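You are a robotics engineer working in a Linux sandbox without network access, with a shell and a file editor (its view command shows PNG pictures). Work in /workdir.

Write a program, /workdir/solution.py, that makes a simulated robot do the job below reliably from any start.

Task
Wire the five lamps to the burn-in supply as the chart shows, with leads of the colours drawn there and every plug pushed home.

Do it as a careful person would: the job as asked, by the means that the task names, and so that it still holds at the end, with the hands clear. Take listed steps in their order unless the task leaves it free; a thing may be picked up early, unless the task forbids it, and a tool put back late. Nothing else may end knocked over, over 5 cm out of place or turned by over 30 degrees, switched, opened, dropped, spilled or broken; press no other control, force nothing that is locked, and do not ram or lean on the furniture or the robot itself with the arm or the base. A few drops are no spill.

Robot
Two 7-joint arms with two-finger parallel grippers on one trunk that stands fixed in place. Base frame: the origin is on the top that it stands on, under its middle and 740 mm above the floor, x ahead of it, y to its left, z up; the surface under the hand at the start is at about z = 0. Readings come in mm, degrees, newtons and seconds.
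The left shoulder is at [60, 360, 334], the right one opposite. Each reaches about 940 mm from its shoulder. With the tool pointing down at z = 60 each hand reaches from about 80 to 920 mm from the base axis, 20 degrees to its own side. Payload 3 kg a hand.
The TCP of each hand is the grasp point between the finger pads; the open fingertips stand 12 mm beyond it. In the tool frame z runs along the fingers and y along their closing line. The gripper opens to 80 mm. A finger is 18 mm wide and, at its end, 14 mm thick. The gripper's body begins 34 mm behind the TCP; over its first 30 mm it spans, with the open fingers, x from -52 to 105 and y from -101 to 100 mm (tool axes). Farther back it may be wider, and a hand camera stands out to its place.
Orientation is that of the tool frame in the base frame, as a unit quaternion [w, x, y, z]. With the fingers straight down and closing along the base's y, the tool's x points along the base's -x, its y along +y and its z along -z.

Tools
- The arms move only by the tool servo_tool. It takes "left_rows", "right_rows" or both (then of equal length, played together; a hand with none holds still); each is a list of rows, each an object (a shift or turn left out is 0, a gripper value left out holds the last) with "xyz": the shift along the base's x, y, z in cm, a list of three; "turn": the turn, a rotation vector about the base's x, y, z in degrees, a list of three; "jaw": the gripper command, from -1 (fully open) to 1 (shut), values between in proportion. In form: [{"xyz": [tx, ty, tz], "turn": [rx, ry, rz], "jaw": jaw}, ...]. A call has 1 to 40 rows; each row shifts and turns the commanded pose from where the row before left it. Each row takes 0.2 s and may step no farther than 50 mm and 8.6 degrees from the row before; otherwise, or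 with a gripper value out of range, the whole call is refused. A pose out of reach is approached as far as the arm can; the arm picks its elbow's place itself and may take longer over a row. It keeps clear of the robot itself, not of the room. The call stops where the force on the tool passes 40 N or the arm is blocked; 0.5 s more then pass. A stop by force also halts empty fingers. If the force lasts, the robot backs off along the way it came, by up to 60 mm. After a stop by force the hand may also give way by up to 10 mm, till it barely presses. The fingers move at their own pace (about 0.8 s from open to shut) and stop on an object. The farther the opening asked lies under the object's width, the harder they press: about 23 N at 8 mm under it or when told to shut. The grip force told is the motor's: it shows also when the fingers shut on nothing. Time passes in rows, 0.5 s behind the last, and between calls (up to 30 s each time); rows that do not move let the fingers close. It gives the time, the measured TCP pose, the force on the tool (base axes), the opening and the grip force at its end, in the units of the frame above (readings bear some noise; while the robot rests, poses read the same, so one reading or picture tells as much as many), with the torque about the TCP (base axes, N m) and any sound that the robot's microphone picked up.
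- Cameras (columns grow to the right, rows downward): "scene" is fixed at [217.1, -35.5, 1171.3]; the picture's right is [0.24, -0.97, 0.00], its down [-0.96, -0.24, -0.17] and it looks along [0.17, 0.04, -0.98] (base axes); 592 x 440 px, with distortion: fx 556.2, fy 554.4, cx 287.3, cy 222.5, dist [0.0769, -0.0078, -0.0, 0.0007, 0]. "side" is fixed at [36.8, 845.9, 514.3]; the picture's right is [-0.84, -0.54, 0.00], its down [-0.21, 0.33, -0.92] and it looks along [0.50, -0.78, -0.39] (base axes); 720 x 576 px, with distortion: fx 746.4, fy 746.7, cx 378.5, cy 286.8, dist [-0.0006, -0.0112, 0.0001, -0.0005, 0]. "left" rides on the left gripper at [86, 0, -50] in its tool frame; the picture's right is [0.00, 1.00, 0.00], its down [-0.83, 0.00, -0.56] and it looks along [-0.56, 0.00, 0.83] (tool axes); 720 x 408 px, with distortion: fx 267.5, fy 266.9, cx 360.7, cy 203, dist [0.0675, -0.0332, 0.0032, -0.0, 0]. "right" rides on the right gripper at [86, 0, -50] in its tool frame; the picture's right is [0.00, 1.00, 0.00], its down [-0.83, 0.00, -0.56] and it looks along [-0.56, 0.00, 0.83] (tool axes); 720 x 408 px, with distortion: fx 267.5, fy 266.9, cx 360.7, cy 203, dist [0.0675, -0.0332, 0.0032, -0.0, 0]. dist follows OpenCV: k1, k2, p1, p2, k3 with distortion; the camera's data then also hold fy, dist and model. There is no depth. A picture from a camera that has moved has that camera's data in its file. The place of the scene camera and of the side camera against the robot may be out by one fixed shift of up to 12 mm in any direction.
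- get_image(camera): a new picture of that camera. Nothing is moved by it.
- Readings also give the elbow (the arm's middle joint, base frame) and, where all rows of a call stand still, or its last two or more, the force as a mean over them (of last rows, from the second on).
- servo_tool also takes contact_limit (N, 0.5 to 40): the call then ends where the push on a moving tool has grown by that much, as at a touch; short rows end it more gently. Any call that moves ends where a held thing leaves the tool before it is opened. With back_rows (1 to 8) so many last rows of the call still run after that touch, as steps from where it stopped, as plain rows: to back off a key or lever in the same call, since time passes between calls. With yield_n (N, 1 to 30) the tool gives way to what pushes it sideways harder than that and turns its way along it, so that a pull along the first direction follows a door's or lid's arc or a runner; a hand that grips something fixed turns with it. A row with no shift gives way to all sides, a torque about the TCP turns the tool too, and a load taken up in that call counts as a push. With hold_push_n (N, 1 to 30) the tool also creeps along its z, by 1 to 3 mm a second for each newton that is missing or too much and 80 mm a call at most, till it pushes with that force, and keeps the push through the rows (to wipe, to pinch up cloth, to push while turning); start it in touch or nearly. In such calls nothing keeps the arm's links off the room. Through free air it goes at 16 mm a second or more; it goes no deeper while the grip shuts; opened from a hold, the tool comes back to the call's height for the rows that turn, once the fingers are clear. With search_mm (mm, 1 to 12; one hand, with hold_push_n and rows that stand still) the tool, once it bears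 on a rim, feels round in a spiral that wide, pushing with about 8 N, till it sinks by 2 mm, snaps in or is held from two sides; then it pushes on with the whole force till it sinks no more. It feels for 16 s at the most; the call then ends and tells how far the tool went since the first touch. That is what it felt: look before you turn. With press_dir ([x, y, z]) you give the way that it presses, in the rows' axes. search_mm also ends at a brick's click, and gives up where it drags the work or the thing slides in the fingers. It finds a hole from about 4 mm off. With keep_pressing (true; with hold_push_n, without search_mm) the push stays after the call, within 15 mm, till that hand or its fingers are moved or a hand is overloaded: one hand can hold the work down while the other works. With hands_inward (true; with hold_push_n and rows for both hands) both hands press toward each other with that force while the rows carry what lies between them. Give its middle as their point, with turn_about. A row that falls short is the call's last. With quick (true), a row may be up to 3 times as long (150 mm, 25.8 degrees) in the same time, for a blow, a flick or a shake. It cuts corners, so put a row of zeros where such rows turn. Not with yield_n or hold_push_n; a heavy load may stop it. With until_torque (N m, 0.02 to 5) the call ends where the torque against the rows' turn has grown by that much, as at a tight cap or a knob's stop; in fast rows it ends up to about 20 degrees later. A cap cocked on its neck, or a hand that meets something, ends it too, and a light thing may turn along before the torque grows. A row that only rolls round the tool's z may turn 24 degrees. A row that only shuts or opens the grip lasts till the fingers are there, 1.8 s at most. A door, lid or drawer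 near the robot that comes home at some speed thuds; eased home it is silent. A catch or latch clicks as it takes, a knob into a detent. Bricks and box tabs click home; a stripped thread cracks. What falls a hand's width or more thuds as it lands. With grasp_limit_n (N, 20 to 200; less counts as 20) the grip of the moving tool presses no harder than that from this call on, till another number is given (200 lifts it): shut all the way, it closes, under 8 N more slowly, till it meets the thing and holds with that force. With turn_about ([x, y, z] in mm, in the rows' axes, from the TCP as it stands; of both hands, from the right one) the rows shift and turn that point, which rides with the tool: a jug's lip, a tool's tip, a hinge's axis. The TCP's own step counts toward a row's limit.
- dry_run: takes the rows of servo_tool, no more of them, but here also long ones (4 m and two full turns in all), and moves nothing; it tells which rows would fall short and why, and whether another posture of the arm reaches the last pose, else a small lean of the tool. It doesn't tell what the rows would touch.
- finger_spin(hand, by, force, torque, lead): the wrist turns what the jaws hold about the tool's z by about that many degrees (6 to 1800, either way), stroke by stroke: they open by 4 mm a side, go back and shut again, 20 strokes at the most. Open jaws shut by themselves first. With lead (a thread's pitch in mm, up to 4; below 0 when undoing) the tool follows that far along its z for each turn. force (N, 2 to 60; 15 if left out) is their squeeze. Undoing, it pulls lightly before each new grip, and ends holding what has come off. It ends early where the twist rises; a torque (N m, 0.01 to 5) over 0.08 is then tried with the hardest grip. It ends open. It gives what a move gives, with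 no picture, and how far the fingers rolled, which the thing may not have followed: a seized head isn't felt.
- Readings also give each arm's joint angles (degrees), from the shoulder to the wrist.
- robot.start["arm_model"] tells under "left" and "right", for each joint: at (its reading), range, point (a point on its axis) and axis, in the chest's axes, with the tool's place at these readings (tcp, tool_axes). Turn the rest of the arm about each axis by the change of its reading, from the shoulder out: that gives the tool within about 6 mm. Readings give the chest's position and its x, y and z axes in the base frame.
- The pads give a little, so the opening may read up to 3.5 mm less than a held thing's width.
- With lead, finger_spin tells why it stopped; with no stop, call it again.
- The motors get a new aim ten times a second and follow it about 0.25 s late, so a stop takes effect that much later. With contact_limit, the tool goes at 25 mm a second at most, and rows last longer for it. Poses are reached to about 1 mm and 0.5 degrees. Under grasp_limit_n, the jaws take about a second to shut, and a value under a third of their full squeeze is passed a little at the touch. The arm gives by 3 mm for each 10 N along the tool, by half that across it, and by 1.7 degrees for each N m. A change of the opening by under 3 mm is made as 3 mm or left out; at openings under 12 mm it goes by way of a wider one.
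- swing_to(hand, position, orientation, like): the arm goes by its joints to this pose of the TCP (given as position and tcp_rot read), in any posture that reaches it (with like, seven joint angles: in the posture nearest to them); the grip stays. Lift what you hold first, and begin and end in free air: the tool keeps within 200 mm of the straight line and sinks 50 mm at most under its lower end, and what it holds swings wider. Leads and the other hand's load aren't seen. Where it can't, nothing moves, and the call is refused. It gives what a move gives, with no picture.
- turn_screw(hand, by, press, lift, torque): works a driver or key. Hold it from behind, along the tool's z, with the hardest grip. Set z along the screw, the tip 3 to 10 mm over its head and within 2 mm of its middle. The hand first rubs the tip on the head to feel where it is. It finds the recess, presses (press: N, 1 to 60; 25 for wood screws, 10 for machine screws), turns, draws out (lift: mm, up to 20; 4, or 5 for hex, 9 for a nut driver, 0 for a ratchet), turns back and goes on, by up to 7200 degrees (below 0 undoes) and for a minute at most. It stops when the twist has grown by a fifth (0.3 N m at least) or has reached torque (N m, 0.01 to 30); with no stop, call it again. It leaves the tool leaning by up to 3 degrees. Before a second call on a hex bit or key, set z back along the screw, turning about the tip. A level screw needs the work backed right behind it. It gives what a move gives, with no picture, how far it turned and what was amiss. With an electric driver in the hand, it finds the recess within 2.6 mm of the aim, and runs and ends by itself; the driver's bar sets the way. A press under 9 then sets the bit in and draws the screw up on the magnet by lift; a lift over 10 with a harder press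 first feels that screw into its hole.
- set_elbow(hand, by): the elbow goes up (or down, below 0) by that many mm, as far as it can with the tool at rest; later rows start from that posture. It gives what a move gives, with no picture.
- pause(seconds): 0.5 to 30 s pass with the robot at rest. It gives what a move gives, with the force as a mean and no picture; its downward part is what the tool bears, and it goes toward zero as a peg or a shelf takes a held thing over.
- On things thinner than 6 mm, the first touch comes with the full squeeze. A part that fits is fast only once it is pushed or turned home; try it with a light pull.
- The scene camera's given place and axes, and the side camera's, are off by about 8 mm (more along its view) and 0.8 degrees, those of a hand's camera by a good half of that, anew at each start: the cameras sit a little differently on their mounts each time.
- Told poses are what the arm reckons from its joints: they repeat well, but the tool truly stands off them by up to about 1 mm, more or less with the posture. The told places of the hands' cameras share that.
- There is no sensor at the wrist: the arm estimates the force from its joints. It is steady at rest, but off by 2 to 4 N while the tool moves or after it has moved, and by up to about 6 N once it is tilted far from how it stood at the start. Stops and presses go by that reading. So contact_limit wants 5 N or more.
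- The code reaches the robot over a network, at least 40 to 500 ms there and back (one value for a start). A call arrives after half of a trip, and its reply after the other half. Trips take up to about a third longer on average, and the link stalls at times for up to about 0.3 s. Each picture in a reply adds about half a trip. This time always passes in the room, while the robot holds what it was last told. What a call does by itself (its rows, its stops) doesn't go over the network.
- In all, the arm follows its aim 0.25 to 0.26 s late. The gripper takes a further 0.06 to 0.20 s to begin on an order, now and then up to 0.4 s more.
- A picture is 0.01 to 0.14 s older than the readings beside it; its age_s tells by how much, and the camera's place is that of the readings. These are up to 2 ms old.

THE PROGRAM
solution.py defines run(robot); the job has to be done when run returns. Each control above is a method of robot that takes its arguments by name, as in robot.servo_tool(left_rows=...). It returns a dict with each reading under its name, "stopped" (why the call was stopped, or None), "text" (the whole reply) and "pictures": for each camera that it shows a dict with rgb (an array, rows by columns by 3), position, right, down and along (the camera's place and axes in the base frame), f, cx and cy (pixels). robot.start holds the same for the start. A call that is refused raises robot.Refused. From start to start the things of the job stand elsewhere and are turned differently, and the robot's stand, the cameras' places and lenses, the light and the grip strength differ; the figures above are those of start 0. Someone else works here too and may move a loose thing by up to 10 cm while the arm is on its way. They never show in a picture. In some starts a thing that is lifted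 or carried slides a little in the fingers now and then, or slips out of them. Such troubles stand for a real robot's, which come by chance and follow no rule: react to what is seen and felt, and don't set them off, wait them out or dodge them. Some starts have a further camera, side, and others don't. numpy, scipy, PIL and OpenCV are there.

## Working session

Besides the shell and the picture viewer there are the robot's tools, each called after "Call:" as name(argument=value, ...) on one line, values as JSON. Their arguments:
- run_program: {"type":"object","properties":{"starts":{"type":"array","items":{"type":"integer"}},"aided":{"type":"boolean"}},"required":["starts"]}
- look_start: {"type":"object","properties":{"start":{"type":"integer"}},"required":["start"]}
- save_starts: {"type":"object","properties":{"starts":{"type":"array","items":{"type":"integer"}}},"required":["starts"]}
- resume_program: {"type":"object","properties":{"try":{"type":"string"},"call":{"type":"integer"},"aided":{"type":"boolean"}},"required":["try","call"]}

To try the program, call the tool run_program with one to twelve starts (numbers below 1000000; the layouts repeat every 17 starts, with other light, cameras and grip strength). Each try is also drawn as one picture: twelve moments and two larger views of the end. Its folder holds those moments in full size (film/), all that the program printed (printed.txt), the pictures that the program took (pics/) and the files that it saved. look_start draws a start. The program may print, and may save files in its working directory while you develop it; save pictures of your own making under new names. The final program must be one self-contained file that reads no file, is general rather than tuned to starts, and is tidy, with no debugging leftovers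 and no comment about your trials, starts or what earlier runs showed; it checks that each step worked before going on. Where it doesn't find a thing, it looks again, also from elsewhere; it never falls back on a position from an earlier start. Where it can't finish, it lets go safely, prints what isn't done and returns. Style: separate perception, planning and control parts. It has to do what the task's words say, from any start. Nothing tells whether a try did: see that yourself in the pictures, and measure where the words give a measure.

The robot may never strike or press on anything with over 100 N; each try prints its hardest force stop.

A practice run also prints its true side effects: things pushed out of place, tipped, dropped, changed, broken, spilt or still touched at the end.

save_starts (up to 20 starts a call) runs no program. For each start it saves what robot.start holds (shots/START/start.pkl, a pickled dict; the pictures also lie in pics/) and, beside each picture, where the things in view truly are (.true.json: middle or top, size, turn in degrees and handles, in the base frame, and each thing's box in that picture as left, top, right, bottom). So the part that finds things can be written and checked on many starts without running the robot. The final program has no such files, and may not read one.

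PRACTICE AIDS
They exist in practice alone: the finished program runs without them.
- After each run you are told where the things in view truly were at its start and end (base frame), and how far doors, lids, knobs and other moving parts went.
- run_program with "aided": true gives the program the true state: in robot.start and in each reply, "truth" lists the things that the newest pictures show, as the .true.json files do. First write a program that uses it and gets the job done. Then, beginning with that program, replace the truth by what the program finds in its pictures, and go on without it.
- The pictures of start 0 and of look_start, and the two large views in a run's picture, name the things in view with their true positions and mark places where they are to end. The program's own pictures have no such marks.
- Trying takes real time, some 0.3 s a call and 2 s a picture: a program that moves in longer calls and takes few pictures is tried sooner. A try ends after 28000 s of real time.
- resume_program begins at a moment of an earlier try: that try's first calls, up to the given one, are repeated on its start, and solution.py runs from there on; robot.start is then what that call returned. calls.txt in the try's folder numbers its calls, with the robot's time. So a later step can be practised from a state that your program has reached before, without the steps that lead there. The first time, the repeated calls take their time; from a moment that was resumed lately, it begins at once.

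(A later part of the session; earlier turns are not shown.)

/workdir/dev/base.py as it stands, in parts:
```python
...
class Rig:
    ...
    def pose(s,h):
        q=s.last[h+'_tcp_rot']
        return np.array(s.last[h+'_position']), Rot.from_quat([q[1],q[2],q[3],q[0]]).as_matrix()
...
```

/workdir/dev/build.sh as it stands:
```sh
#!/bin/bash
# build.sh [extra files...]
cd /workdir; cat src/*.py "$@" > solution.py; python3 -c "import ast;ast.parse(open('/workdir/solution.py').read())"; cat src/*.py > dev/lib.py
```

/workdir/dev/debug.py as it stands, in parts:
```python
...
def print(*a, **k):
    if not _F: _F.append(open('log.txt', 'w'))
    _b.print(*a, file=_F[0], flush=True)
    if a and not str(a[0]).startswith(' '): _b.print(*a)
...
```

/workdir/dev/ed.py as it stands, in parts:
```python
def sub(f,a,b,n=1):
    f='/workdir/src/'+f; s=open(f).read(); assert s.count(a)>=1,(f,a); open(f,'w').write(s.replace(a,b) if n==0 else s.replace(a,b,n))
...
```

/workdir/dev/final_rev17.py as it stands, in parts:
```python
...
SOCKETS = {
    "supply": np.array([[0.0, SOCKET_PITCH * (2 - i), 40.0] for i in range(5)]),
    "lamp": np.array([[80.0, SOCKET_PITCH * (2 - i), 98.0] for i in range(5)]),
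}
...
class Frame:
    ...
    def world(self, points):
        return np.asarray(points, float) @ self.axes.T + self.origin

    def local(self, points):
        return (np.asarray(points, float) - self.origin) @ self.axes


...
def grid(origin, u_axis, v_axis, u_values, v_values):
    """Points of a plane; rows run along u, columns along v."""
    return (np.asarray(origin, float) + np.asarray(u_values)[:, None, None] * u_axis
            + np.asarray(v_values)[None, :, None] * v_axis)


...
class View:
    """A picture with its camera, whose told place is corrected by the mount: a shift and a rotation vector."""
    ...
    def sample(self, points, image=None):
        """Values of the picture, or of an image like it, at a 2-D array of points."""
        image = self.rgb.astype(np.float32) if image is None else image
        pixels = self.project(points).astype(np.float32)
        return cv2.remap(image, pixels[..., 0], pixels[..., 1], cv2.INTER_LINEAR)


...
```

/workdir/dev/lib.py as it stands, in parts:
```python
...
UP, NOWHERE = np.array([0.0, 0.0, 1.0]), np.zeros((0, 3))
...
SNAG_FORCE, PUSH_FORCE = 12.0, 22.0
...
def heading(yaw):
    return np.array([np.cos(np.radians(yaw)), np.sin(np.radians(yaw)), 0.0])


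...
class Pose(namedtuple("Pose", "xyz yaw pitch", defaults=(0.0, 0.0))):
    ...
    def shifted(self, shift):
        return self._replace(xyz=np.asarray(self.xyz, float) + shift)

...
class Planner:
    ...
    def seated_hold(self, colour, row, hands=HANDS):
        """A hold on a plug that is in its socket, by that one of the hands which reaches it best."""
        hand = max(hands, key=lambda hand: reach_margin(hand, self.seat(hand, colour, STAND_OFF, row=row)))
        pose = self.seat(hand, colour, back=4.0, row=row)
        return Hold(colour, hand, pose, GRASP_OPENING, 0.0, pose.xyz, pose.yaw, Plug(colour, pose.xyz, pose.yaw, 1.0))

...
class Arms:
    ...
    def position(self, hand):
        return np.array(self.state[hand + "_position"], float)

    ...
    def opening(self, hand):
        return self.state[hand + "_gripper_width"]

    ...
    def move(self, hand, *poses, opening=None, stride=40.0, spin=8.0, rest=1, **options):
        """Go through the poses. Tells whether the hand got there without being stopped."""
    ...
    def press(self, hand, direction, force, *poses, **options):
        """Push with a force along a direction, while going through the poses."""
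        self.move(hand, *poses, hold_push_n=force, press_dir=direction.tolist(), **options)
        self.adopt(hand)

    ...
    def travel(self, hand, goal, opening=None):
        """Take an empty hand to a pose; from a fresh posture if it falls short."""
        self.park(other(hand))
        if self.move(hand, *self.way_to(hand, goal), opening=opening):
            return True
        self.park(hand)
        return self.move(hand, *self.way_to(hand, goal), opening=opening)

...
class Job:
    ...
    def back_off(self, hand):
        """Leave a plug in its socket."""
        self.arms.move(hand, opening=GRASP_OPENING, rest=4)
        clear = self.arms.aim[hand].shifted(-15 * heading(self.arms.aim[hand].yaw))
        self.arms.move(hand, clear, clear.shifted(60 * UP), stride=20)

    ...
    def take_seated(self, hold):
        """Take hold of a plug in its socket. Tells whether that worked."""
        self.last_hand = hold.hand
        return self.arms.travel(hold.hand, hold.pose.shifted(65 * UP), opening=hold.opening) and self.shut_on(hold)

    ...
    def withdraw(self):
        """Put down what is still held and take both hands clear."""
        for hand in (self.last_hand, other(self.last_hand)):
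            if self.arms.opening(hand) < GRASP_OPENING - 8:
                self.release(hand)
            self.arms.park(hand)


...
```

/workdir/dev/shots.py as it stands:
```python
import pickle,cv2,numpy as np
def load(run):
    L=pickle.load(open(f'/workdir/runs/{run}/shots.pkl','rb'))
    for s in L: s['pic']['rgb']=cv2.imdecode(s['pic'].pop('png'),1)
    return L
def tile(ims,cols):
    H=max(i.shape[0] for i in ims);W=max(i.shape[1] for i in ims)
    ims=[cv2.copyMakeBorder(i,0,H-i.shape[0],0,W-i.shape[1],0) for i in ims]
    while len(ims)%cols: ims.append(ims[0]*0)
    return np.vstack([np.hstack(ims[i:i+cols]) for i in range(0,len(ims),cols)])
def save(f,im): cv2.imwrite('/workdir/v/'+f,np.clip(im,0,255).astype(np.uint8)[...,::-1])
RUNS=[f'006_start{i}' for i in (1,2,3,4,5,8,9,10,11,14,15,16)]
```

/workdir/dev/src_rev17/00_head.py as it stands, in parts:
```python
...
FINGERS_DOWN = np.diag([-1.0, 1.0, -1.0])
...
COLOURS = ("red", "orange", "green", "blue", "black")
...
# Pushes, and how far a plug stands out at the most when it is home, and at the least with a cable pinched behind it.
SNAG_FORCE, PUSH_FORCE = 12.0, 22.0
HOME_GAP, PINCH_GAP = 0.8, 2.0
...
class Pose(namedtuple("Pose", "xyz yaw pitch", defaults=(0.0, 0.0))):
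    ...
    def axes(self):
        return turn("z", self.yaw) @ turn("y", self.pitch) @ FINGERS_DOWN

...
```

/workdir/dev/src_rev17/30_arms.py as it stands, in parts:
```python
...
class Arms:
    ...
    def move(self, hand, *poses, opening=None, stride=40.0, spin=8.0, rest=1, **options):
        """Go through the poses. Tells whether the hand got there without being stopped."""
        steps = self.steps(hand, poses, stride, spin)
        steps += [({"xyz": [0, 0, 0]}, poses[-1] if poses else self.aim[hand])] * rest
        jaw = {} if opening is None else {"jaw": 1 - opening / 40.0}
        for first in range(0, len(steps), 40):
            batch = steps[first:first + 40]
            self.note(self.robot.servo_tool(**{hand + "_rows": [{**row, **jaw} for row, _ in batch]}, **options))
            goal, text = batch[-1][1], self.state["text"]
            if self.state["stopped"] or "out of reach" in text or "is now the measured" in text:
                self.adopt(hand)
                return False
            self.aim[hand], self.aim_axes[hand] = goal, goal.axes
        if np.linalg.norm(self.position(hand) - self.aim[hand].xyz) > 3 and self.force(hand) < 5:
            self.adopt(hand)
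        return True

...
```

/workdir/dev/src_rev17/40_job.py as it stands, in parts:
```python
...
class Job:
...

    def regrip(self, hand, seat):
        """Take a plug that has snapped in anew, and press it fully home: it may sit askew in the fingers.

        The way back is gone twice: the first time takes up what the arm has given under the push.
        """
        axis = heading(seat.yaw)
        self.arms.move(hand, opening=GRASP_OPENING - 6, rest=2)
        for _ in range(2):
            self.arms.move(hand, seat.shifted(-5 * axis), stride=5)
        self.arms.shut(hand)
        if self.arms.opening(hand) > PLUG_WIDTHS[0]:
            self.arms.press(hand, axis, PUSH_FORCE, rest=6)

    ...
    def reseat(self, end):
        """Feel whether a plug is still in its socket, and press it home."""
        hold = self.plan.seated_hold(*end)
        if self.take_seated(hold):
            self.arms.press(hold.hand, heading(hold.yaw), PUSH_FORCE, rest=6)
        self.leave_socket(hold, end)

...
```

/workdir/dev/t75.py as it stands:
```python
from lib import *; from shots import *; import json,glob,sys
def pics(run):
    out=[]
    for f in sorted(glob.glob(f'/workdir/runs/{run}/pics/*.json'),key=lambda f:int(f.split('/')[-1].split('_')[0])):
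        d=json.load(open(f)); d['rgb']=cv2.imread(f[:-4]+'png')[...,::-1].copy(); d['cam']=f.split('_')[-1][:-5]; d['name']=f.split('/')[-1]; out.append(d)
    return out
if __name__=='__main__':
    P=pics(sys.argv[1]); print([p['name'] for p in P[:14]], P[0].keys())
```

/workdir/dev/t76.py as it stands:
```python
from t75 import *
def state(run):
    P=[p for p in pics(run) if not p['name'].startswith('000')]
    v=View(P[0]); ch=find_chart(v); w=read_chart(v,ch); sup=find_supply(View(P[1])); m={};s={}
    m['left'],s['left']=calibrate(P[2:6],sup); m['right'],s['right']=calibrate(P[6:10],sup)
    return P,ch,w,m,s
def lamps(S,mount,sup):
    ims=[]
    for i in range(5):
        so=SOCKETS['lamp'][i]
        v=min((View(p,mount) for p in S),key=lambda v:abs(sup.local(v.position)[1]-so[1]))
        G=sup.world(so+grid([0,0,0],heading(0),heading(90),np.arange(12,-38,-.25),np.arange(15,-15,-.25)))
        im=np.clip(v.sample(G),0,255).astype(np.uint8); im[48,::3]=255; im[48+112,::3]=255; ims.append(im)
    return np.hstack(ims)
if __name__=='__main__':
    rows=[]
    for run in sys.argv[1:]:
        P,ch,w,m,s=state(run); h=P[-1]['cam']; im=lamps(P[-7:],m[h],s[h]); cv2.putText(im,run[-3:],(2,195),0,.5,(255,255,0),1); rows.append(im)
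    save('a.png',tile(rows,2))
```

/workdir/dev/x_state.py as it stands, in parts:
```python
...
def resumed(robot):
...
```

Call:
resume_program(try="072_start382", call=467, aided=true)

```text
start 382: the program ran to its end; ended at 1461 s after 24 calls; force stops 0; side effects: none; picture: runs/074_start382/film.png
truly, at the start (base frame, mm): red lead middle [228.0, 95.0, 3.0]; red plug middle [306.0, 187.0, 7.0], turned -51.0 degrees; red plug middle [334.0, 152.0, 7.0], turned -51.0 degrees; blue lead middle [297.0, 226.0, 3.0]; blue plug middle [395.0, 296.0, 7.0], turned -65.0 degrees; blue plug middle [413.0, 256.0, 7.0], turned -65.0 degrees; green lead middle [459.0, -267.0, 3.0]; green plug middle [583.0, -268.0, 7.0], turned -122.0 degrees; green plug middle [559.0, -306.0, 7.0], turned -122.0 degrees; black lead middle [263.0, 437.0, 3.0]; black plug middle [380.0, 406.0, 7.0], turned -116.0 degrees; black plug middle [361.0, 366.0, 7.0], turned -116.0 degrees; orange lead middle [323.0, -461.0, 3.0]; orange plug middle [430.0, -407.0, 7.0], turned -74.0 degrees; orange plug middle [443.0, -449.0, 7.0], turned -74.0 degrees; wiring chart middle [690.0, 354.0, 133.0], turned -97.0 degrees
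truly, at the end (base frame, mm): red lead middle [328.0, 11.0, 41.0]; red plug middle [446.0, 15.0, 98.0], turned 90.0 degrees; red plug middle [366.0, 80.0, 40.0], turned -90.0 degrees; blue lead middle [318.0, 79.0, 39.0]; blue plug middle [446.0, 80.0, 98.0], turned 90.0 degrees; blue plug middle [366.0, 15.0, 40.0], turned -90.0 degrees; green lead middle [322.0, -134.0, 38.0]; green plug middle [445.0, -180.0, 97.0], turned 127.0 degrees; green plug middle [366.0, -50.0, 40.0], turned -90.0 degrees; black lead middle [313.0, -39.0, 45.0]; black plug middle [366.0, -115.0, 40.0], turned -90.0 degrees; black plug middle [446.0, -50.0, 98.0], turned 89.0 degrees; orange lead middle [336.0, -191.0, 38.0]; orange plug middle [365.0, -180.0, 39.0], turned -90.0 degrees; orange plug middle [446.0, -115.0, 97.0], turned 88.0 degrees
before [ 438.7 -179.2  170.9] [-0.8, -0.3, 0.6] [0.05, 0.03, -0.02] 27.8 ([445.0, -180.0, 96.0], 95, [87.0, 106.0]) {}
shut [ 439.  -180.2  105.9] [2.5, -2.0, 0.6] [-0.09, 0.17, -0.01] 12.8 ([445.0, -180.0, 96.0], 95, [87.0, 106.0]) {}
pressed [ 439.4 -180.3  106. ] [-22.6, -2.2, 10.2] [-0.01, 0.31, 0.04] 12.8 ([445.0, -180.0, 96.0], 95, [87.0, 106.0]) {}
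eased [ 439.5 -180.3  106.2] [-23.6, -0.9, 3.7] [0.01, 0.46, 0.05] 12.8 ([445.0, -180.0, 97.0], 94, [87.0, 106.0]) {}
eased [ 439.6 -180.5  106.3] [-23.3, -1.0, 4.1] [0.04, 0.41, 0.07] 12.8 ([445.0, -180.0, 97.0], 94, [88.0, 106.0]) {}
eased [ 439.6 -180.5  106.4] [-23.6, 1.8, 0.5] [0.12, 0.42, 0.12] 12.8 ([445.0, -180.0, 97.0], 94, [88.0, 106.0]) {}
open [ 439.4 -180.5  106.4] [0.6, 0.2, 1.3] [0.05, 0.16, 0.02] 27.8 ([445.0, -180.0, 97.0], 93, [88.0, 106.0]) {}
off [ 432.8 -180.5  169. ] [-0.1, -0.3, 1.1] [0.22, 0.05, -0.1] 27.8 ([445.0, -180.0, 97.0], 93, [88.0, 106.0]) {}
later [ 432.8 -180.5  169. ] [-0.1, -0.3, 1.1] [0.22, 0.05, -0.1] 27.8 ([445.0, -180.0, 97.0], 93, [88.0, 106.0]) {}
real time 19 cpu 1
```

```bash
cd /workdir; dev/build.sh; cd dev; python3 -c "
from shots import *
L=load('074_start382')
save('a.png',tile([cv2.resize(s['pic']['rgb'][150:408,200:520],None,fx=1.5,fy=1.5) for s in L],3))
"
```

```text
(no output)
```

View /workdir/v/a.png

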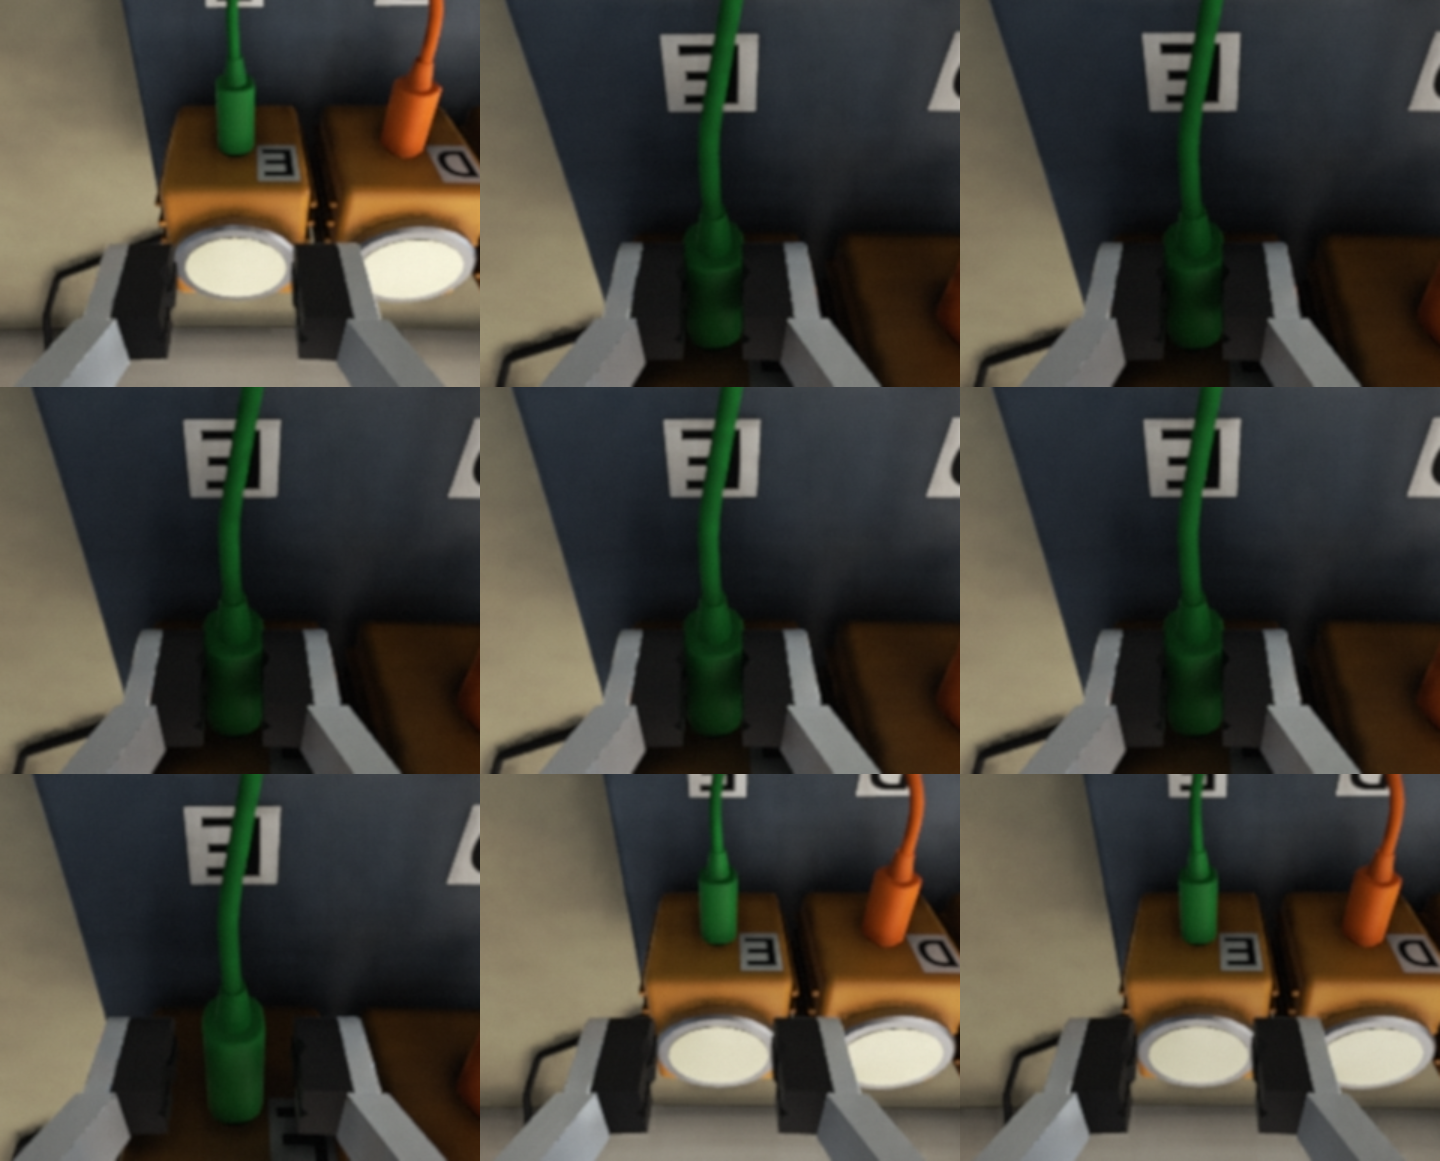

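```bash
cd /workdir/dev; cat > x_tilt.py <<'EOF'


def run(robot):
    job = resumed(robot); arms = job.arms
    def tell(tag, colour, row):
        t = robot.get_image(camera=hand).get("truth") or []
        seen = [(e["centre"], e["tilt"], e["foot_top_z"]) for e in t if e["name"] == colour + " plug" and (e["centre"][2] > 70) == (row == "lamp")]
        print(tag, np.round(arms.position(hand), 1), arms.state[hand + "_contact_force"], arms.state[hand + "_torque"][1], arms.opening(hand), *seen, dict(arms.heard))
    end = ("green", "lamp")
    hold = job.plan.seated_hold(*end); hand = hold.hand; axis = heading(hold.yaw)
    behind = hold.pose.shifted(-17 * axis)
    arms.travel(hand, behind.shifted(65 * UP), opening=hold.opening)
    arms.move(hand, behind, stride=25)
    arms.move(hand, opening=10, rest=4); tell("behind", *end)
    arms.press(hand, axis, PUSH_FORCE, rest=6); tell("pressed", *end)
    for k in range(3):
        f = np.array(arms.state[hand + "_contact_force"]); f -= (f @ axis) * axis
        arms.press(hand, axis, PUSH_FORCE, arms.aim[hand].shifted(0.2 * f), rest=4); tell("eased", *end)
    job.back_off(hand); tell("off", *end)
    end = ("black", "lamp")
    hold = job.plan.seated_hold(*end, ["right"])
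    job.take_seated(hold); tell("shut", *end)
    try:
        arms.press(hand, axis, PUSH_FORCE, rest=6, yield_n=2); tell("yield", *end)
    except robot.Refused as e:
        print("refused", e)
    for k in range(30):
        arms.move(hand, arms.aim[hand].shifted(-0.5 * axis), rest=1)
        if k % 2 or arms.heard["pop"]: tell("pull", *end)
        if arms.heard["pop"]: break
    arms.move(hand, arms.aim[hand].shifted(-2 * axis), rest=1)
    for k in range(40):
        arms.move(hand, arms.aim[hand].shifted(0.5 * axis), rest=1)
        if k % 2 or arms.heard["snap"]: tell("push", *end)
        if arms.heard["snap"]: break
    arms.press(hand, axis, PUSH_FORCE, rest=6); tell("pressed", *end)
    job.back_off(hand)
    job.withdraw()
EOF
cd ..; dev/build.sh dev/x_state.py dev/x_tilt.py dev/debug.py
```

```text
(no output)
```

Call:
resume_program(try="072_start382", call=467, aided=true)

```text
start 382: the program ran to its end; ended at 1509 s after 102 calls; force stops 0; side effects: none; picture: runs/075_start382/film.png
truly, at the start (base frame, mm): red lead middle [228.0, 95.0, 3.0]; red plug middle [306.0, 187.0, 7.0], turned -51.0 degrees; red plug middle [334.0, 152.0, 7.0], turned -51.0 degrees; blue lead middle [297.0, 226.0, 3.0]; blue plug middle [395.0, 296.0, 7.0], turned -65.0 degrees; blue plug middle [413.0, 256.0, 7.0], turned -65.0 degrees; green lead middle [459.0, -267.0, 3.0]; green plug middle [583.0, -268.0, 7.0], turned -122.0 degrees; green plug middle [559.0, -306.0, 7.0], turned -122.0 degrees; black lead middle [263.0, 437.0, 3.0]; black plug middle [380.0, 406.0, 7.0], turned -116.0 degrees; black plug middle [361.0, 366.0, 7.0], turned -116.0 degrees; orange lead middle [323.0, -461.0, 3.0]; orange plug middle [430.0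, -407.0, 7.0], turned -74.0 degrees; orange plug middle [443.0, -449.0, 7.0], turned -74.0 degrees; wiring chart middle [690.0, 354.0, 133.0], turned -97.0 degrees
truly, at the end (base frame, mm): red lead middle [329.0, 11.0, 41.0]; red plug middle [446.0, 15.0, 98.0], turned 90.0 degrees; red plug middle [366.0, 80.0, 40.0], turned -90.0 degrees; blue lead middle [318.0, 79.0, 39.0]; blue plug middle [446.0, 80.0, 98.0], turned 90.0 degrees; blue plug middle [366.0, 15.0, 40.0], turned -90.0 degrees; green lead middle [322.0, -134.0, 40.0]; green plug middle [446.0, -180.0, 98.0], turned 100.0 degrees; green plug middle [366.0, -50.0, 40.0], turned -90.0 degrees; black lead middle [313.0, -40.0, 43.0]; black plug middle [366.0, -115.0, 40.0], turned -90.0 degrees; black plug middle [446.0, -50.0, 98.0], turned 90.0 degrees; orange lead middle [336.0, -191.0, 38.0]; orange plug middle [365.0, -180.0, 39.0], turned -90.0 degrees; orange plug middle [446.0, -115.0, 97.0], turned 88.0 degrees
8.0], 90, [91.0, 105.0]) {}
pull [439.4 -50.2 105.4] [-16.1, -1.2, 1.3] 0.3 12.9 ([446.0, -50.0, 98.0], 90, [91.0, 105.0]) {}
pull [439.4 -50.3 105.4] [-13.2, 0.7, 1.4] 0.33 12.9 ([446.0, -50.0, 98.0], 90, [91.0, 105.0]) {}
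pull [439.4 -50.3 105.4] [-8.5, 1.5, 1.4] 0.34 12.9 ([446.0, -50.0, 98.0], 90, [91.0, 105.0]) {}
pull [439.4 -50.3 105.3] [-3.9, 2.1, 1.0] 0.35 12.9 ([446.0, -50.0, 98.0], 90, [91.0, 105.0]) {}
pull [439.4 -50.4 105.4] [-1.3, 3.3, 0.1] 0.38 12.9 ([446.0, -50.0, 98.0], 90, [91.0, 105.0]) {}
pull [439.4 -50.3 105.4] [0.6, 2.4, -0.3] 0.38 12.9 ([446.0, -50.0, 98.0], 90, [91.0, 105.0]) {}
pull [439.4 -50.3 105.3] [5.2, 3.0, -1.5] 0.38 12.9 ([446.0, -50.0, 98.0], 90, [91.0, 105.0]) {}
pull [439.3 -50.4 105.4] [7.8, 4.7, -2.4] 0.38 12.9 ([446.0, -50.0, 98.0], 90, [91.0, 105.0]) {}
pull [438.7 -50.2 105.5] [8.5, 3.0, -2.2] 0.39 12.9 ([445.0, -50.0, 98.0], 90, [91.0, 105.0]) {}
pull [437.4 -50.4 105.1] [8.9, 2.5, -2.0] 0.41 12.9 ([444.0, -50.0, 98.0], 90, [91.0, 105.0]) {}
pull [436.5 -50.3 105.4] [9.1, 2.5, -2.1] 0.43 12.9 ([443.0, -50.0, 98.0], 90, [91.0, 105.0]) {}
pull [435.5 -50.4 105.7] [9.0, 2.6, -2.1] 0.4 12.9 ([442.0, -50.0, 98.0], 90, [91.0, 105.0]) {}
pull [431.6 -50.4 105.4] [0.4, 2.9, 0.9] 0.47 12.9 ([438.0, -50.0, 98.0], 90, [91.0, 105.0]) {'pop': 1}
push [430.2 -50.4 105.5] [-0.2, 2.0, 0.9] 0.51 12.9 ([437.0, -50.0, 98.0], 90, [91.0, 106.0]) {'pop': 1}
push [430.7 -50.5 105.5] [-3.2, 1.8, 0.7] 0.44 12.9 ([437.0, -50.0, 98.0], 90, [91.0, 106.0]) {'pop': 1}
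push [431.4 -50.4 105.7] [-3.7, 1.9, 0.7] 0.44 12.9 ([438.0, -50.0, 98.0], 89, [91.0, 106.0]) {'pop': 1}
push [432.2 -50.4 105.6] [-4.0, 1.9, 0.6] 0.44 12.9 ([439.0, -50.0, 98.0], 89, [91.0, 106.0]) {'pop': 1}
push [433.7 -50.4 105.5] [-5.1, 1.4, 0.5] 0.28 12.9 ([440.0, -50.0, 98.0], 89, [91.0, 106.0]) {'pop': 1}
push [434.1 -50.4 105.6] [-8.3, 1.3, 0.5] 0.28 12.9 ([440.0, -50.0, 98.0], 89, [91.0, 106.0]) {'pop': 1}
push [434.3 -50.6 105.7] [-9.3, 1.2, 0.3] 0.27 12.9 ([441.0, -50.0, 98.0], 89, [91.0, 106.0]) {'pop': 1}
push [434.8 -50.5 105.7] [-11.2, -0.4, 0.4] 0.22 12.9 ([441.0, -50.0, 98.0], 89, [91.0, 106.0]) {'pop': 1}
push [435.1 -50.4 105.6] [-12.9, 0.7, 0.2] 0.26 12.9 ([441.0, -50.0, 98.0], 89, [91.0, 106.0]) {'pop': 1}
push [438.  -50.4 105.5] [-8.4, 1.2, 0.1] 0.32 12.9 ([444.0, -50.0, 98.0], 89, [91.0, 106.0]) {'pop': 1, 'snap': 1}
pressed [439.4 -50.3 105.6] [-20.3, 0.1, 1.6] 0.09 12.9 ([446.0, -50.0, 98.0], 89, [91.0, 106.0]) {'pop': 1, 'snap': 1}
real time 60 cpu 1
```

```bash
cd /workdir; dev/build.sh
```

```text
(no output)
```

```bash
cd /workdir; grep -v "^  #" runs/075_start382/log.txt | head -12; sed -n 1,12p runs/075_start382/log.txt | cut -c1-220; cd dev; python3 -c "
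from shots import *
L=load('075_start382')
save('a.png',tile([cv2.resize(s['pic']['rgb'][200:408,250:470],None,fx=2,fy=2) for s in L[:6]],3))
"
```

```text
behind [ 421.4 -180.9  105.8] [0.4, -0.8, 1.2] 0.09 9.5 ([445.0, -180.0, 96.0], 95, [87.0, 106.0]) {}
pressed [ 422.7 -180.4  104.9] [-21.3, -2.1, 6.9] 0.33 9.5 ([445.0, -180.0, 96.0], 97, [85.0, 106.0]) {}
eased [ 422.8 -180.6  105.4] [-22.2, -0.1, 5.0] 0.47 9.5 ([445.0, -180.0, 96.0], 96, [86.0, 106.0]) {}
eased [ 423.1 -180.7  106.8] [-22.0, 0.4, 5.1] 0.27 9.5 ([445.0, -180.0, 97.0], 93, [88.0, 106.0]) {}
eased [ 423.2 -180.5  107.8] [-22.2, -0.7, 5.0] 0.28 9.5 ([446.0, -180.0, 97.0], 91, [89.0, 106.0]) {}
off [ 414.7 -181.4  169.2] [-1.0, -0.5, 0.9] 0.11 27.5 ([446.0, -180.0, 98.0], 91, [90.0, 106.0]) {}
shut [439.2 -49.9 105. ] [-2.4, -2.7, 2.5] 0.1 12.9 ([446.0, -50.0, 98.0], 90, [91.0, 105.0]) {}
yield [439.4 -50.2 105.4] [-21.7, -0.5, 1.7] 0.22 12.9 ([446.0, -50.0, 98.0], 90, [91.0, 105.0]) {}
pull [439.4 -50.2 105.4] [-17.7, 0.2, 1.4] 0.31 12.9 ([446.0, -50.0, 98.0], 90, [91.0, 105.0]) {}
pull [439.4 -50.2 105.4] [-16.1, -1.2, 1.3] 0.3 12.9 ([446.0, -50.0, 98.0], 90, [91.0, 105.0]) {}
pull [439.4 -50.3 105.4] [-13.2, 0.7, 1.4] 0.33 12.9 ([446.0, -50.0, 98.0], 90, [91.0, 105.0]) {}
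pull [439.4 -50.3 105.4] [-8.5, 1.5, 1.4] 0.34 12.9 ([446.0, -50.0, 98.0], 90, [91.0, 105.0]) {}
  #1 servo r t=1414 p=[421.4, -180.4, 170.9] F=[-0.7, -1.0, 0.5] w=27.8 j=[-43, -23, 74, 153, 36, 39, 1]
  #2 servo r t=1415 p=[421.5, -180.9, 105.9] F=[0.4, -0.8, 1.2] w=27.8 j=[-77, -14, 110, 154, 34, 25, 3]
  #3 servo r t=1417 p=[421.4, -180.9, 105.8] F=[0.4, -0.8, 1.2] w=9.5 j=[-77, -14, 110, 154, 34, 25, 3]
  #4 image right shot0
behind [ 421.4 -180.9  105.8] [0.4, -0.8, 1.2] 0.09 9.5 ([445.0, -180.0, 96.0], 95, [87.0, 106.0]) {}
  #5 servo r t=1419 p=[422.7, -180.4, 104.9] F=[-21.3, -2.1, 6.9] w=9.5 j=[-79, -15, 112, 153, 34, 26, 2]
  #6 image right shot1
pressed [ 422.7 -180.4  104.9] [-21.3, -2.1, 6.9] 0.33 9.5 ([445.0, -180.0, 96.0], 97, [85.0, 106.0]) {}
  #7 servo r t=1420 p=[422.8, -180.6, 105.4] F=[-22.2, -0.1, 5.0] w=9.5 j=[-79, -15, 111, 153, 34, 26, 2]
  #8 image right shot2
eased [ 422.8 -180.6  105.4] [-22.2, -0.1, 5.0] 0.47 9.5 ([445.0, -180.0, 96.0], 96, [86.0, 106.0]) {}
  #9 servo r t=1422 p=[423.1, -180.7, 106.8] F=[-22.0, 0.4, 5.1] w=9.5 j=[-78, -14, 111, 153, 34, 26, 2]
```

View /workdir/v/a.png

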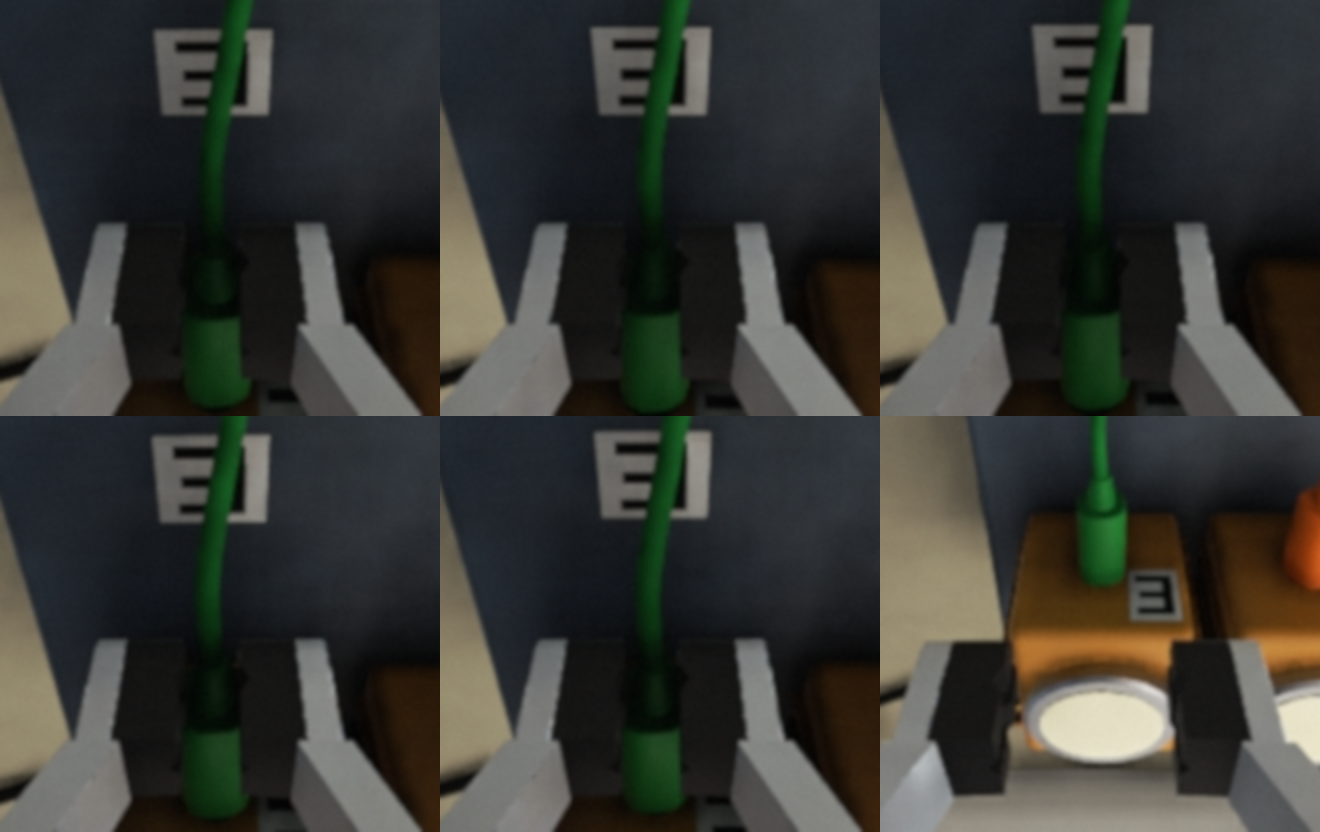

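```bash
cd /workdir/dev; cat > x_tilt.py <<'EOF'


def run(robot):
    job = resumed(robot); arms = job.arms
    def tell(tag, colour, row):
        t = robot.get_image(camera=hand).get("truth") or []
        seen = [(e["centre"], e["tilt"], e["foot_top_z"]) for e in t if e["name"] == colour + " plug" and (e["centre"][2] > 70) == (row == "lamp")]
        print(tag, np.round(arms.position(hand), 1), round(arms.aim[hand].pitch, 1), round(arms.aim[hand].yaw, 1), arms.state[hand + "_contact_force"], arms.state[hand + "_torque"][1], *seen)
    for end in (("green", "lamp"), ("orange", "lamp"), ("orange", "supply"), ("red", "lamp")):
        hold = job.plan.seated_hold(*end); hand = hold.hand; axis = heading(hold.yaw)
        job.take_seated(hold); tell(end[0], *end)
        for k in range(2):
            arms.press(hand, axis, PUSH_FORCE, rest=15, yield_n=2); tell("yield", *end)
        job.back_off(hand); tell("off", *end)
    job.withdraw()
EOF
cd ..; dev/build.sh dev/x_state.py dev/x_tilt.py dev/debug.py
```

```text
(no output)
```

Call:
resume_program(try="072_start382", call=467, aided=true)

```text
start 382: the program ran to its end; ended at 1523 s after 57 calls; force stops 0; side effects: none; picture: runs/076_start382/film.png
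truly, at the start (base frame, mm): red lead middle [228.0, 95.0, 3.0]; red plug middle [306.0, 187.0, 7.0], turned -51.0 degrees; red plug middle [334.0, 152.0, 7.0], turned -51.0 degrees; blue lead middle [297.0, 226.0, 3.0]; blue plug middle [395.0, 296.0, 7.0], turned -65.0 degrees; blue plug middle [413.0, 256.0, 7.0], turned -65.0 degrees; green lead middle [459.0, -267.0, 3.0]; green plug middle [583.0, -268.0, 7.0], turned -122.0 degrees; green plug middle [559.0, -306.0, 7.0], turned -122.0 degrees; black lead middle [263.0, 437.0, 3.0]; black plug middle [380.0, 406.0, 7.0], turned -116.0 degrees; black plug middle [361.0, 366.0, 7.0], turned -116.0 degrees; orange lead middle [323.0, -461.0, 3.0]; orange plug middle [430.0, -407.0, 7.0], turned -74.0 degrees; orange plug middle [443.0, -449.0, 7.0], turned -74.0 degrees; wiring chart middle [690.0, 354.0, 133.0], turned -97.0 degrees
truly, at the end (base frame, mm): red lead middle [328.0, 11.0, 41.0]; red plug middle [446.0, 15.0, 98.0], turned 90.0 degrees; red plug middle [366.0, 80.0, 40.0], turned -90.0 degrees; blue lead middle [318.0, 79.0, 39.0]; blue plug middle [446.0, 80.0, 98.0], turned 90.0 degrees; blue plug middle [366.0, 15.0, 40.0], turned -90.0 degrees; green lead middle [322.0, -133.0, 36.0]; green plug middle [445.0, -180.0, 96.0], turned 157.0 degrees; green plug middle [366.0, -50.0, 40.0], turned -90.0 degrees; black lead middle [313.0, -39.0, 45.0]; black plug middle [366.0, -115.0, 40.0], turned -90.0 degrees; black plug middle [446.0, -50.0, 98.0], turned 89.0 degrees; orange lead middle [329.0, -185.0, 47.0]; orange plug middle [366.0, -181.0, 40.0], turned -89.0 degrees; orange plug middle [445.0, -116.0, 97.0], turned 90.0 degrees
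green [ 438.3 -180.3  106.2] 0.0 -0.6 [0.5, 0.5, 1.9] 0.14 ([445.0, -180.0, 96.0], 95, [87.0, 106.0])
yield [ 439.3 -180.5  107.7] 3.8 -1.0 [-22.5, -0.4, 5.1] 0.34 ([446.0, -180.0, 97.0], 91, [89.0, 106.0])
yield [ 440.  -180.8  108.6] 5.6 -0.2 [-21.3, 0.5, 2.9] 0.12 ([446.0, -180.0, 98.0], 90, [91.0, 106.0])
off [ 432.1 -181.1  170.9] 4.9 -0.6 [0.0, 0.3, -0.1] 0.08 ([446.0, -180.0, 98.0], 90, [91.0, 105.0])
orange [ 439.7 -115.3  105.1] 0.0 -0.6 [-1.3, -1.3, 1.1] 0.21 ([445.0, -115.0, 97.0], 92, [87.0, 108.0])
yield [ 440.4 -115.3  105.7] 1.7 0.1 [-21.0, -0.6, 1.8] 0.26 ([446.0, -115.0, 98.0], 90, [88.0, 108.0])
yield [ 440.5 -115.3  105.9] 2.3 0.1 [-24.0, -4.1, 2.9] 0.13 ([446.0, -115.0, 98.0], 90, [88.0, 108.0])
off [ 433.3 -116.2  167.7] 1.1 -0.5 [-0.5, 0.7, 0.9] 0.0 ([446.0, -115.0, 98.0], 90, [88.0, 108.0])
orange [ 361.5 -180.2   50.2] 0.0 -0.2 [0.8, 5.4, 8.9] 0.09 ([365.0, -180.0, 39.0], 93, [31.0, 47.0])
yield [ 362.2 -180.    51.9] 2.0 -0.4 [-20.2, -1.5, -0.2] 0.25 ([366.0, -180.0, 40.0], 90, [33.0, 47.0])
yield [ 362.5 -179.9   52.2] 3.3 -1.1 [-22.5, -0.2, 0.5] 0.28 ([366.0, -180.0, 40.0], 89, [33.0, 48.0])
off [ 358.7 -177.6  112.8] 3.3 -1.0 [-1.3, -0.5, -2.6] 0.16 ([366.0, -181.0, 40.0], 90, [33.0, 47.0])
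red [439.5  14.5 105.4] 0.0 -0.2 [-1.3, 4.4, 0.4] 0.25 ([446.0, 15.0, 98.0], 90, [90.0, 106.0])
yield [439.6  14.8 105.6] 0.1 -0.3 [-22.4, 1.8, 0.1] 0.25 ([446.0, 15.0, 98.0], 90, [90.0, 106.0])
yield [439.7  14.9 105.6] 0.2 -0.3 [-22.4, 1.7, 0.1] 0.28 ([446.0, 15.0, 98.0], 90, [90.0, 106.0])
off [432.7  16.1 166.8] -0.6 -0.3 [-0.6, -1.3, -1.1] 0.15 ([446.0, 15.0, 98.0], 90, [90.0, 106.0])
real time 60 cpu 1
```

```bash
cd /workdir; dev/build.sh; grep -v "^  #" runs/076_start382/log.txt | head -4;  grep "^  #" runs/076_start382/log.txt | sed -n 5,9p | cut -c1-330
```

```text
green [ 438.3 -180.3  106.2] 0.0 -0.6 [0.5, 0.5, 1.9] 0.14 ([445.0, -180.0, 96.0], 95, [87.0, 106.0])
yield [ 439.3 -180.5  107.7] 3.8 -1.0 [-22.5, -0.4, 5.1] 0.34 ([446.0, -180.0, 97.0], 91, [89.0, 106.0])
yield [ 440.  -180.8  108.6] 5.6 -0.2 [-21.3, 0.5, 2.9] 0.12 ([446.0, -180.0, 98.0], 90, [91.0, 106.0])
off [ 432.1 -181.1  170.9] 4.9 -0.6 [0.0, 0.3, -0.1] 0.08 ([446.0, -180.0, 98.0], 90, [91.0, 105.0])
  #5 servo r t=1422 p=[438.3, -180.3, 106.2] F=[0.5, 0.5, 1.9] w=12.8 j=[-84, -16, 116, 151, 34, 26, 2]
  #6 image right shot0
  #7 servo r t=1426 p=[439.3, -180.5, 107.7] F=[-22.5, -0.4, 5.1] w=12.8 j=[-87, -16, 116, 149, 34, 32, 1]
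  #8 image right shot1
  #9 servo r t=1430 p=[440.0, -180.8, 108.6] F=[-21.3, 0.5, 2.9] w=12.8 j=[-88, -16, 117, 148, 34, 34, -1]
```

```bash
cd /workdir; python3 - <<'EOF'
exec(open('/workdir/dev/ed.py').read())
sub('30_arms.py','''            self.aim[hand], self.aim_axes[hand] = goal, goal.axes
        if np''','''            if poses:
                self.aim[hand], self.aim_axes[hand] = goal, goal.axes
        if np''')
sub('40_job.py','''    def regrip(self, hand, seat):''','''    def press_flush(self, hand, axis):
        """Press a gripped plug home. The hand gives way to the sides, so that a tilted plug comes to sit flush."""
        for _ in range(2):
            self.arms.press(hand, axis, PUSH_FORCE, rest=15, yield_n=YIELD_FORCE)

    def regrip(self, hand, seat):''')
sub('40_job.py','''            self.arms.press(hand, axis, PUSH_FORCE, rest=6)''','''            self.press_flush(hand, axis)''')
sub('40_job.py','''            self.arms.press(hold.hand, heading(hold.yaw), PUSH_FORCE, rest=6)''','''            self.press_flush(hold.hand, heading(hold.yaw))''')
sub('00_head.py','SNAG_FORCE, PUSH_FORCE = 12.0, 22.0','SNAG_FORCE, PUSH_FORCE, YIELD_FORCE = 12.0, 22.0, 2.0')
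EOF
cat > dev/x_tilt.py <<'EOF'


def run(robot):
    job = resumed(robot); arms = job.arms
    def tell(tag, colour, row):
        t = robot.get_image(camera=hand).get("truth") or []
        seen = [(e["centre"], e["tilt"]) for e in t if e["name"] == colour + " plug" and (e["centre"][2] > 70) == (row == "lamp")]
        print(tag, hand[0], np.round(arms.position(hand), 1), Rotation.from_matrix(arms.axes(hand) @ FINGERS_DOWN).as_euler("ZYX", degrees=True), arms.state[hand + "_contact_force"], *seen)
    for end in product(("black", "green", "blue"), ("supply",)):
        hold = job.plan.seated_hold(*end); hand = hold.hand; axis = heading(hold.yaw)
        job.take_seated(hold); tell(end[0], *end)
        job.press_flush(hand, axis); tell("yield", *end)
        job.back_off(hand)
    for end in product(COLOURS, ("lamp",)):
        hold = job.plan.seated_hold(*end); hand = hold.hand; axis = heading(hold.yaw)
        job.take_seated(hold); tell(end[0], *end)
        job.press_flush(hand, axis); tell("yield", *end)
        job.back_off(hand)
    job.withdraw()
EOF
dev/build.sh dev/x_state.py dev/x_tilt.py dev/debug.py
```

```text
(no output)
```

Call:
resume_program(try="072_start382", call=467, aided=true)

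```text
start 382: the program ran to its end; ended at 1657 s after 102 calls; force stops 0; side effects: none; picture: runs/077_start382/film.png
truly, at the start (base frame, mm): red lead middle [228.0, 95.0, 3.0]; red plug middle [306.0, 187.0, 7.0], turned -51.0 degrees; red plug middle [334.0, 152.0, 7.0], turned -51.0 degrees; blue lead middle [297.0, 226.0, 3.0]; blue plug middle [395.0, 296.0, 7.0], turned -65.0 degrees; blue plug middle [413.0, 256.0, 7.0], turned -65.0 degrees; green lead middle [459.0, -267.0, 3.0]; green plug middle [583.0, -268.0, 7.0], turned -122.0 degrees; green plug middle [559.0, -306.0, 7.0], turned -122.0 degrees; black lead middle [263.0, 437.0, 3.0]; black plug middle [380.0, 406.0, 7.0], turned -116.0 degrees; black plug middle [361.0, 366.0, 7.0], turned -116.0 degrees; orange lead middle [323.0, -461.0, 3.0]; orange plug middle [430.0, -407.0, 7.0], turned -74.0 degrees; orange plug middle [443.0, -449.0, 7.0], turned -74.0 degrees; wiring chart middle [690.0, 354.0, 133.0], turned -97.0 degrees
truly, at the end (base frame, mm): red lead middle [329.0, 12.0, 39.0]; red plug middle [446.0, 15.0, 98.0], turned 90.0 degrees; red plug middle [366.0, 80.0, 40.0], turned -90.0 degrees; blue lead middle [318.0, 79.0, 38.0]; blue plug middle [446.0, 80.0, 98.0], turned 90.0 degrees; blue plug middle [366.0, 15.0, 40.0], turned -90.0 degrees; green lead middle [323.0, -134.0, 40.0]; green plug middle [446.0, -180.0, 98.0], turned 88.0 degrees; green plug middle [366.0, -50.0, 40.0], turned -90.0 degrees; black lead middle [313.0, -44.0, 40.0]; black plug middle [366.0, -115.0, 40.0], turned -90.0 degrees; black plug middle [446.0, -50.0, 98.0], turned 90.0 degrees; orange lead middle [341.0, -192.0, 41.0]; orange plug middle [365.0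, -180.0, 39.0], turned -90.0 degrees; orange plug middle [446.0, -115.0, 98.0], turned 90.0 degrees
black l [ 359.9 -115.2   46.8] [-0.2 -0.3  0.2] [-0.2, 2.8, 2.7] ([366.0, -115.0, 40.0], 91)
yield l [ 360.1 -115.    47.1] [-0.5  0.2  0.2] [-20.5, -2.0, -2.0] ([366.0, -115.0, 40.0], 90)
green r [359.7 -49.9  47.7] [-1.1 -0.2  0. ] [2.4, -3.4, 1.2] ([366.0, -50.0, 40.0], 90)
yield r [360.  -50.2  47.9] [-0.5  0.3 -0. ] [-21.9, -1.7, 0.9] ([366.0, -50.0, 40.0], 90)
blue l [362.3  15.1  47.8] [-0.3 -0.2  0.2] [1.9, 0.9, -1.3] ([366.0, 15.0, 40.0], 90)
yield l [362.4  15.1  47.9] [-0.5  0.1  0.9] [-25.0, -0.7, -0.3] ([366.0, 15.0, 40.0], 90)
red l [440.4  14.6 105.5] [ 0.1 -0.1 -0.1] [-1.6, 3.7, -0.5] ([445.0, 15.0, 97.0], 94)
yield l [441.3  15.1 107.1] [ 0.1  3.9 -0.3] [-21.5, 0.0, -0.7] ([446.0, 15.0, 98.0], 90)
orange r [ 440.1 -115.1  104.6] [-0.7  0.1 -0.6] [3.2, -2.7, 0.2] ([445.0, -115.0, 98.0], 90)
yield r [ 441.1 -115.6  104.5] [-0.1  1.1 -0.6] [-25.2, -1.1, 2.7] ([446.0, -115.0, 98.0], 90)
green r [ 437.6 -180.2  105. ] [-1.3 -0.  -0.1] [-0.2, -1.8, 0.4] ([445.0, -180.0, 97.0], 94)
yield r [ 439.2 -180.5  107.2] [-0.8  5.3 -0. ] [-20.6, 0.6, 3.0] ([446.0, -180.0, 98.0], 90)
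blue l [441.3  79.6 105.4] [ 0.1 -0.   0.3] [-3.2, 2.1, -0.6] ([446.0, 80.0, 98.0], 91)
yield l [441.7  79.9 105.7] [-0.1  1.1  0.1] [-23.6, -1.8, -0.6] ([446.0, 80.0, 98.0], 90)
black r [440.5 -50.1 105.2] [-1.   0.1 -0. ] [-0.7, -1.2, 0.1] ([445.0, -50.0, 97.0], 94)
yield r [441.6 -50.4 107.2] [-0.   4.7 -0.6] [-24.7, -1.4, 2.6] ([446.0, -50.0, 98.0], 89)
real time 129 cpu 1
```

```bash
cd /workdir; cp dev/final_rev17.py solution.py; cd dev; cat > t92.py <<'EOF'
from t76 import *
P,ch,w,m,s=state(sys.argv[1]); h=P[-1]['cam']; sup=s[h]
calls=[l.split() for l in open(f'/workdir/runs/{sys.argv[1]}/calls.txt')]; G_=[c for c in calls if c[3]=='get_image']
S=P[-7:]
for p in S: print(p['name'],p['age_s'],np.round(sup.local(p['position']),1))
rows=[]
for p in S:
    v=View(p,m[h]); G=sup.world(SOCKETS['supply'][2]+grid([0,0,0],heading(0),heading(90),np.arange(12,-44,-.4),np.arange(160,-160,-.25)))
    im=np.clip(v.sample(G),0,255).astype(np.uint8); im[30,::3]=255; im[100,::3]=255
    for k in range(5): im[::3,120+260*k]=255
    rows.append(im)
save('a.png',tile(rows,1))
EOF
python3 t92.py 072_start380
```

```text
1076_right.json 0.075 [-13.6 149.9 223.6]
1078_right.json 0.076 [-49.9  99.1 222.6]
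1080_right.json 0.096 [-13.9  49.5 223.6]
1082_right.json 0.084 [-49.8  -0.9 223.5]
1084_right.json 0.095 [-14.1 -50.6 222.9]
1086_right.json 0.089 [ -49.4 -100.5  223.4]
1088_right.json 0.096 [ -13.9 -150.8  223.4]
```

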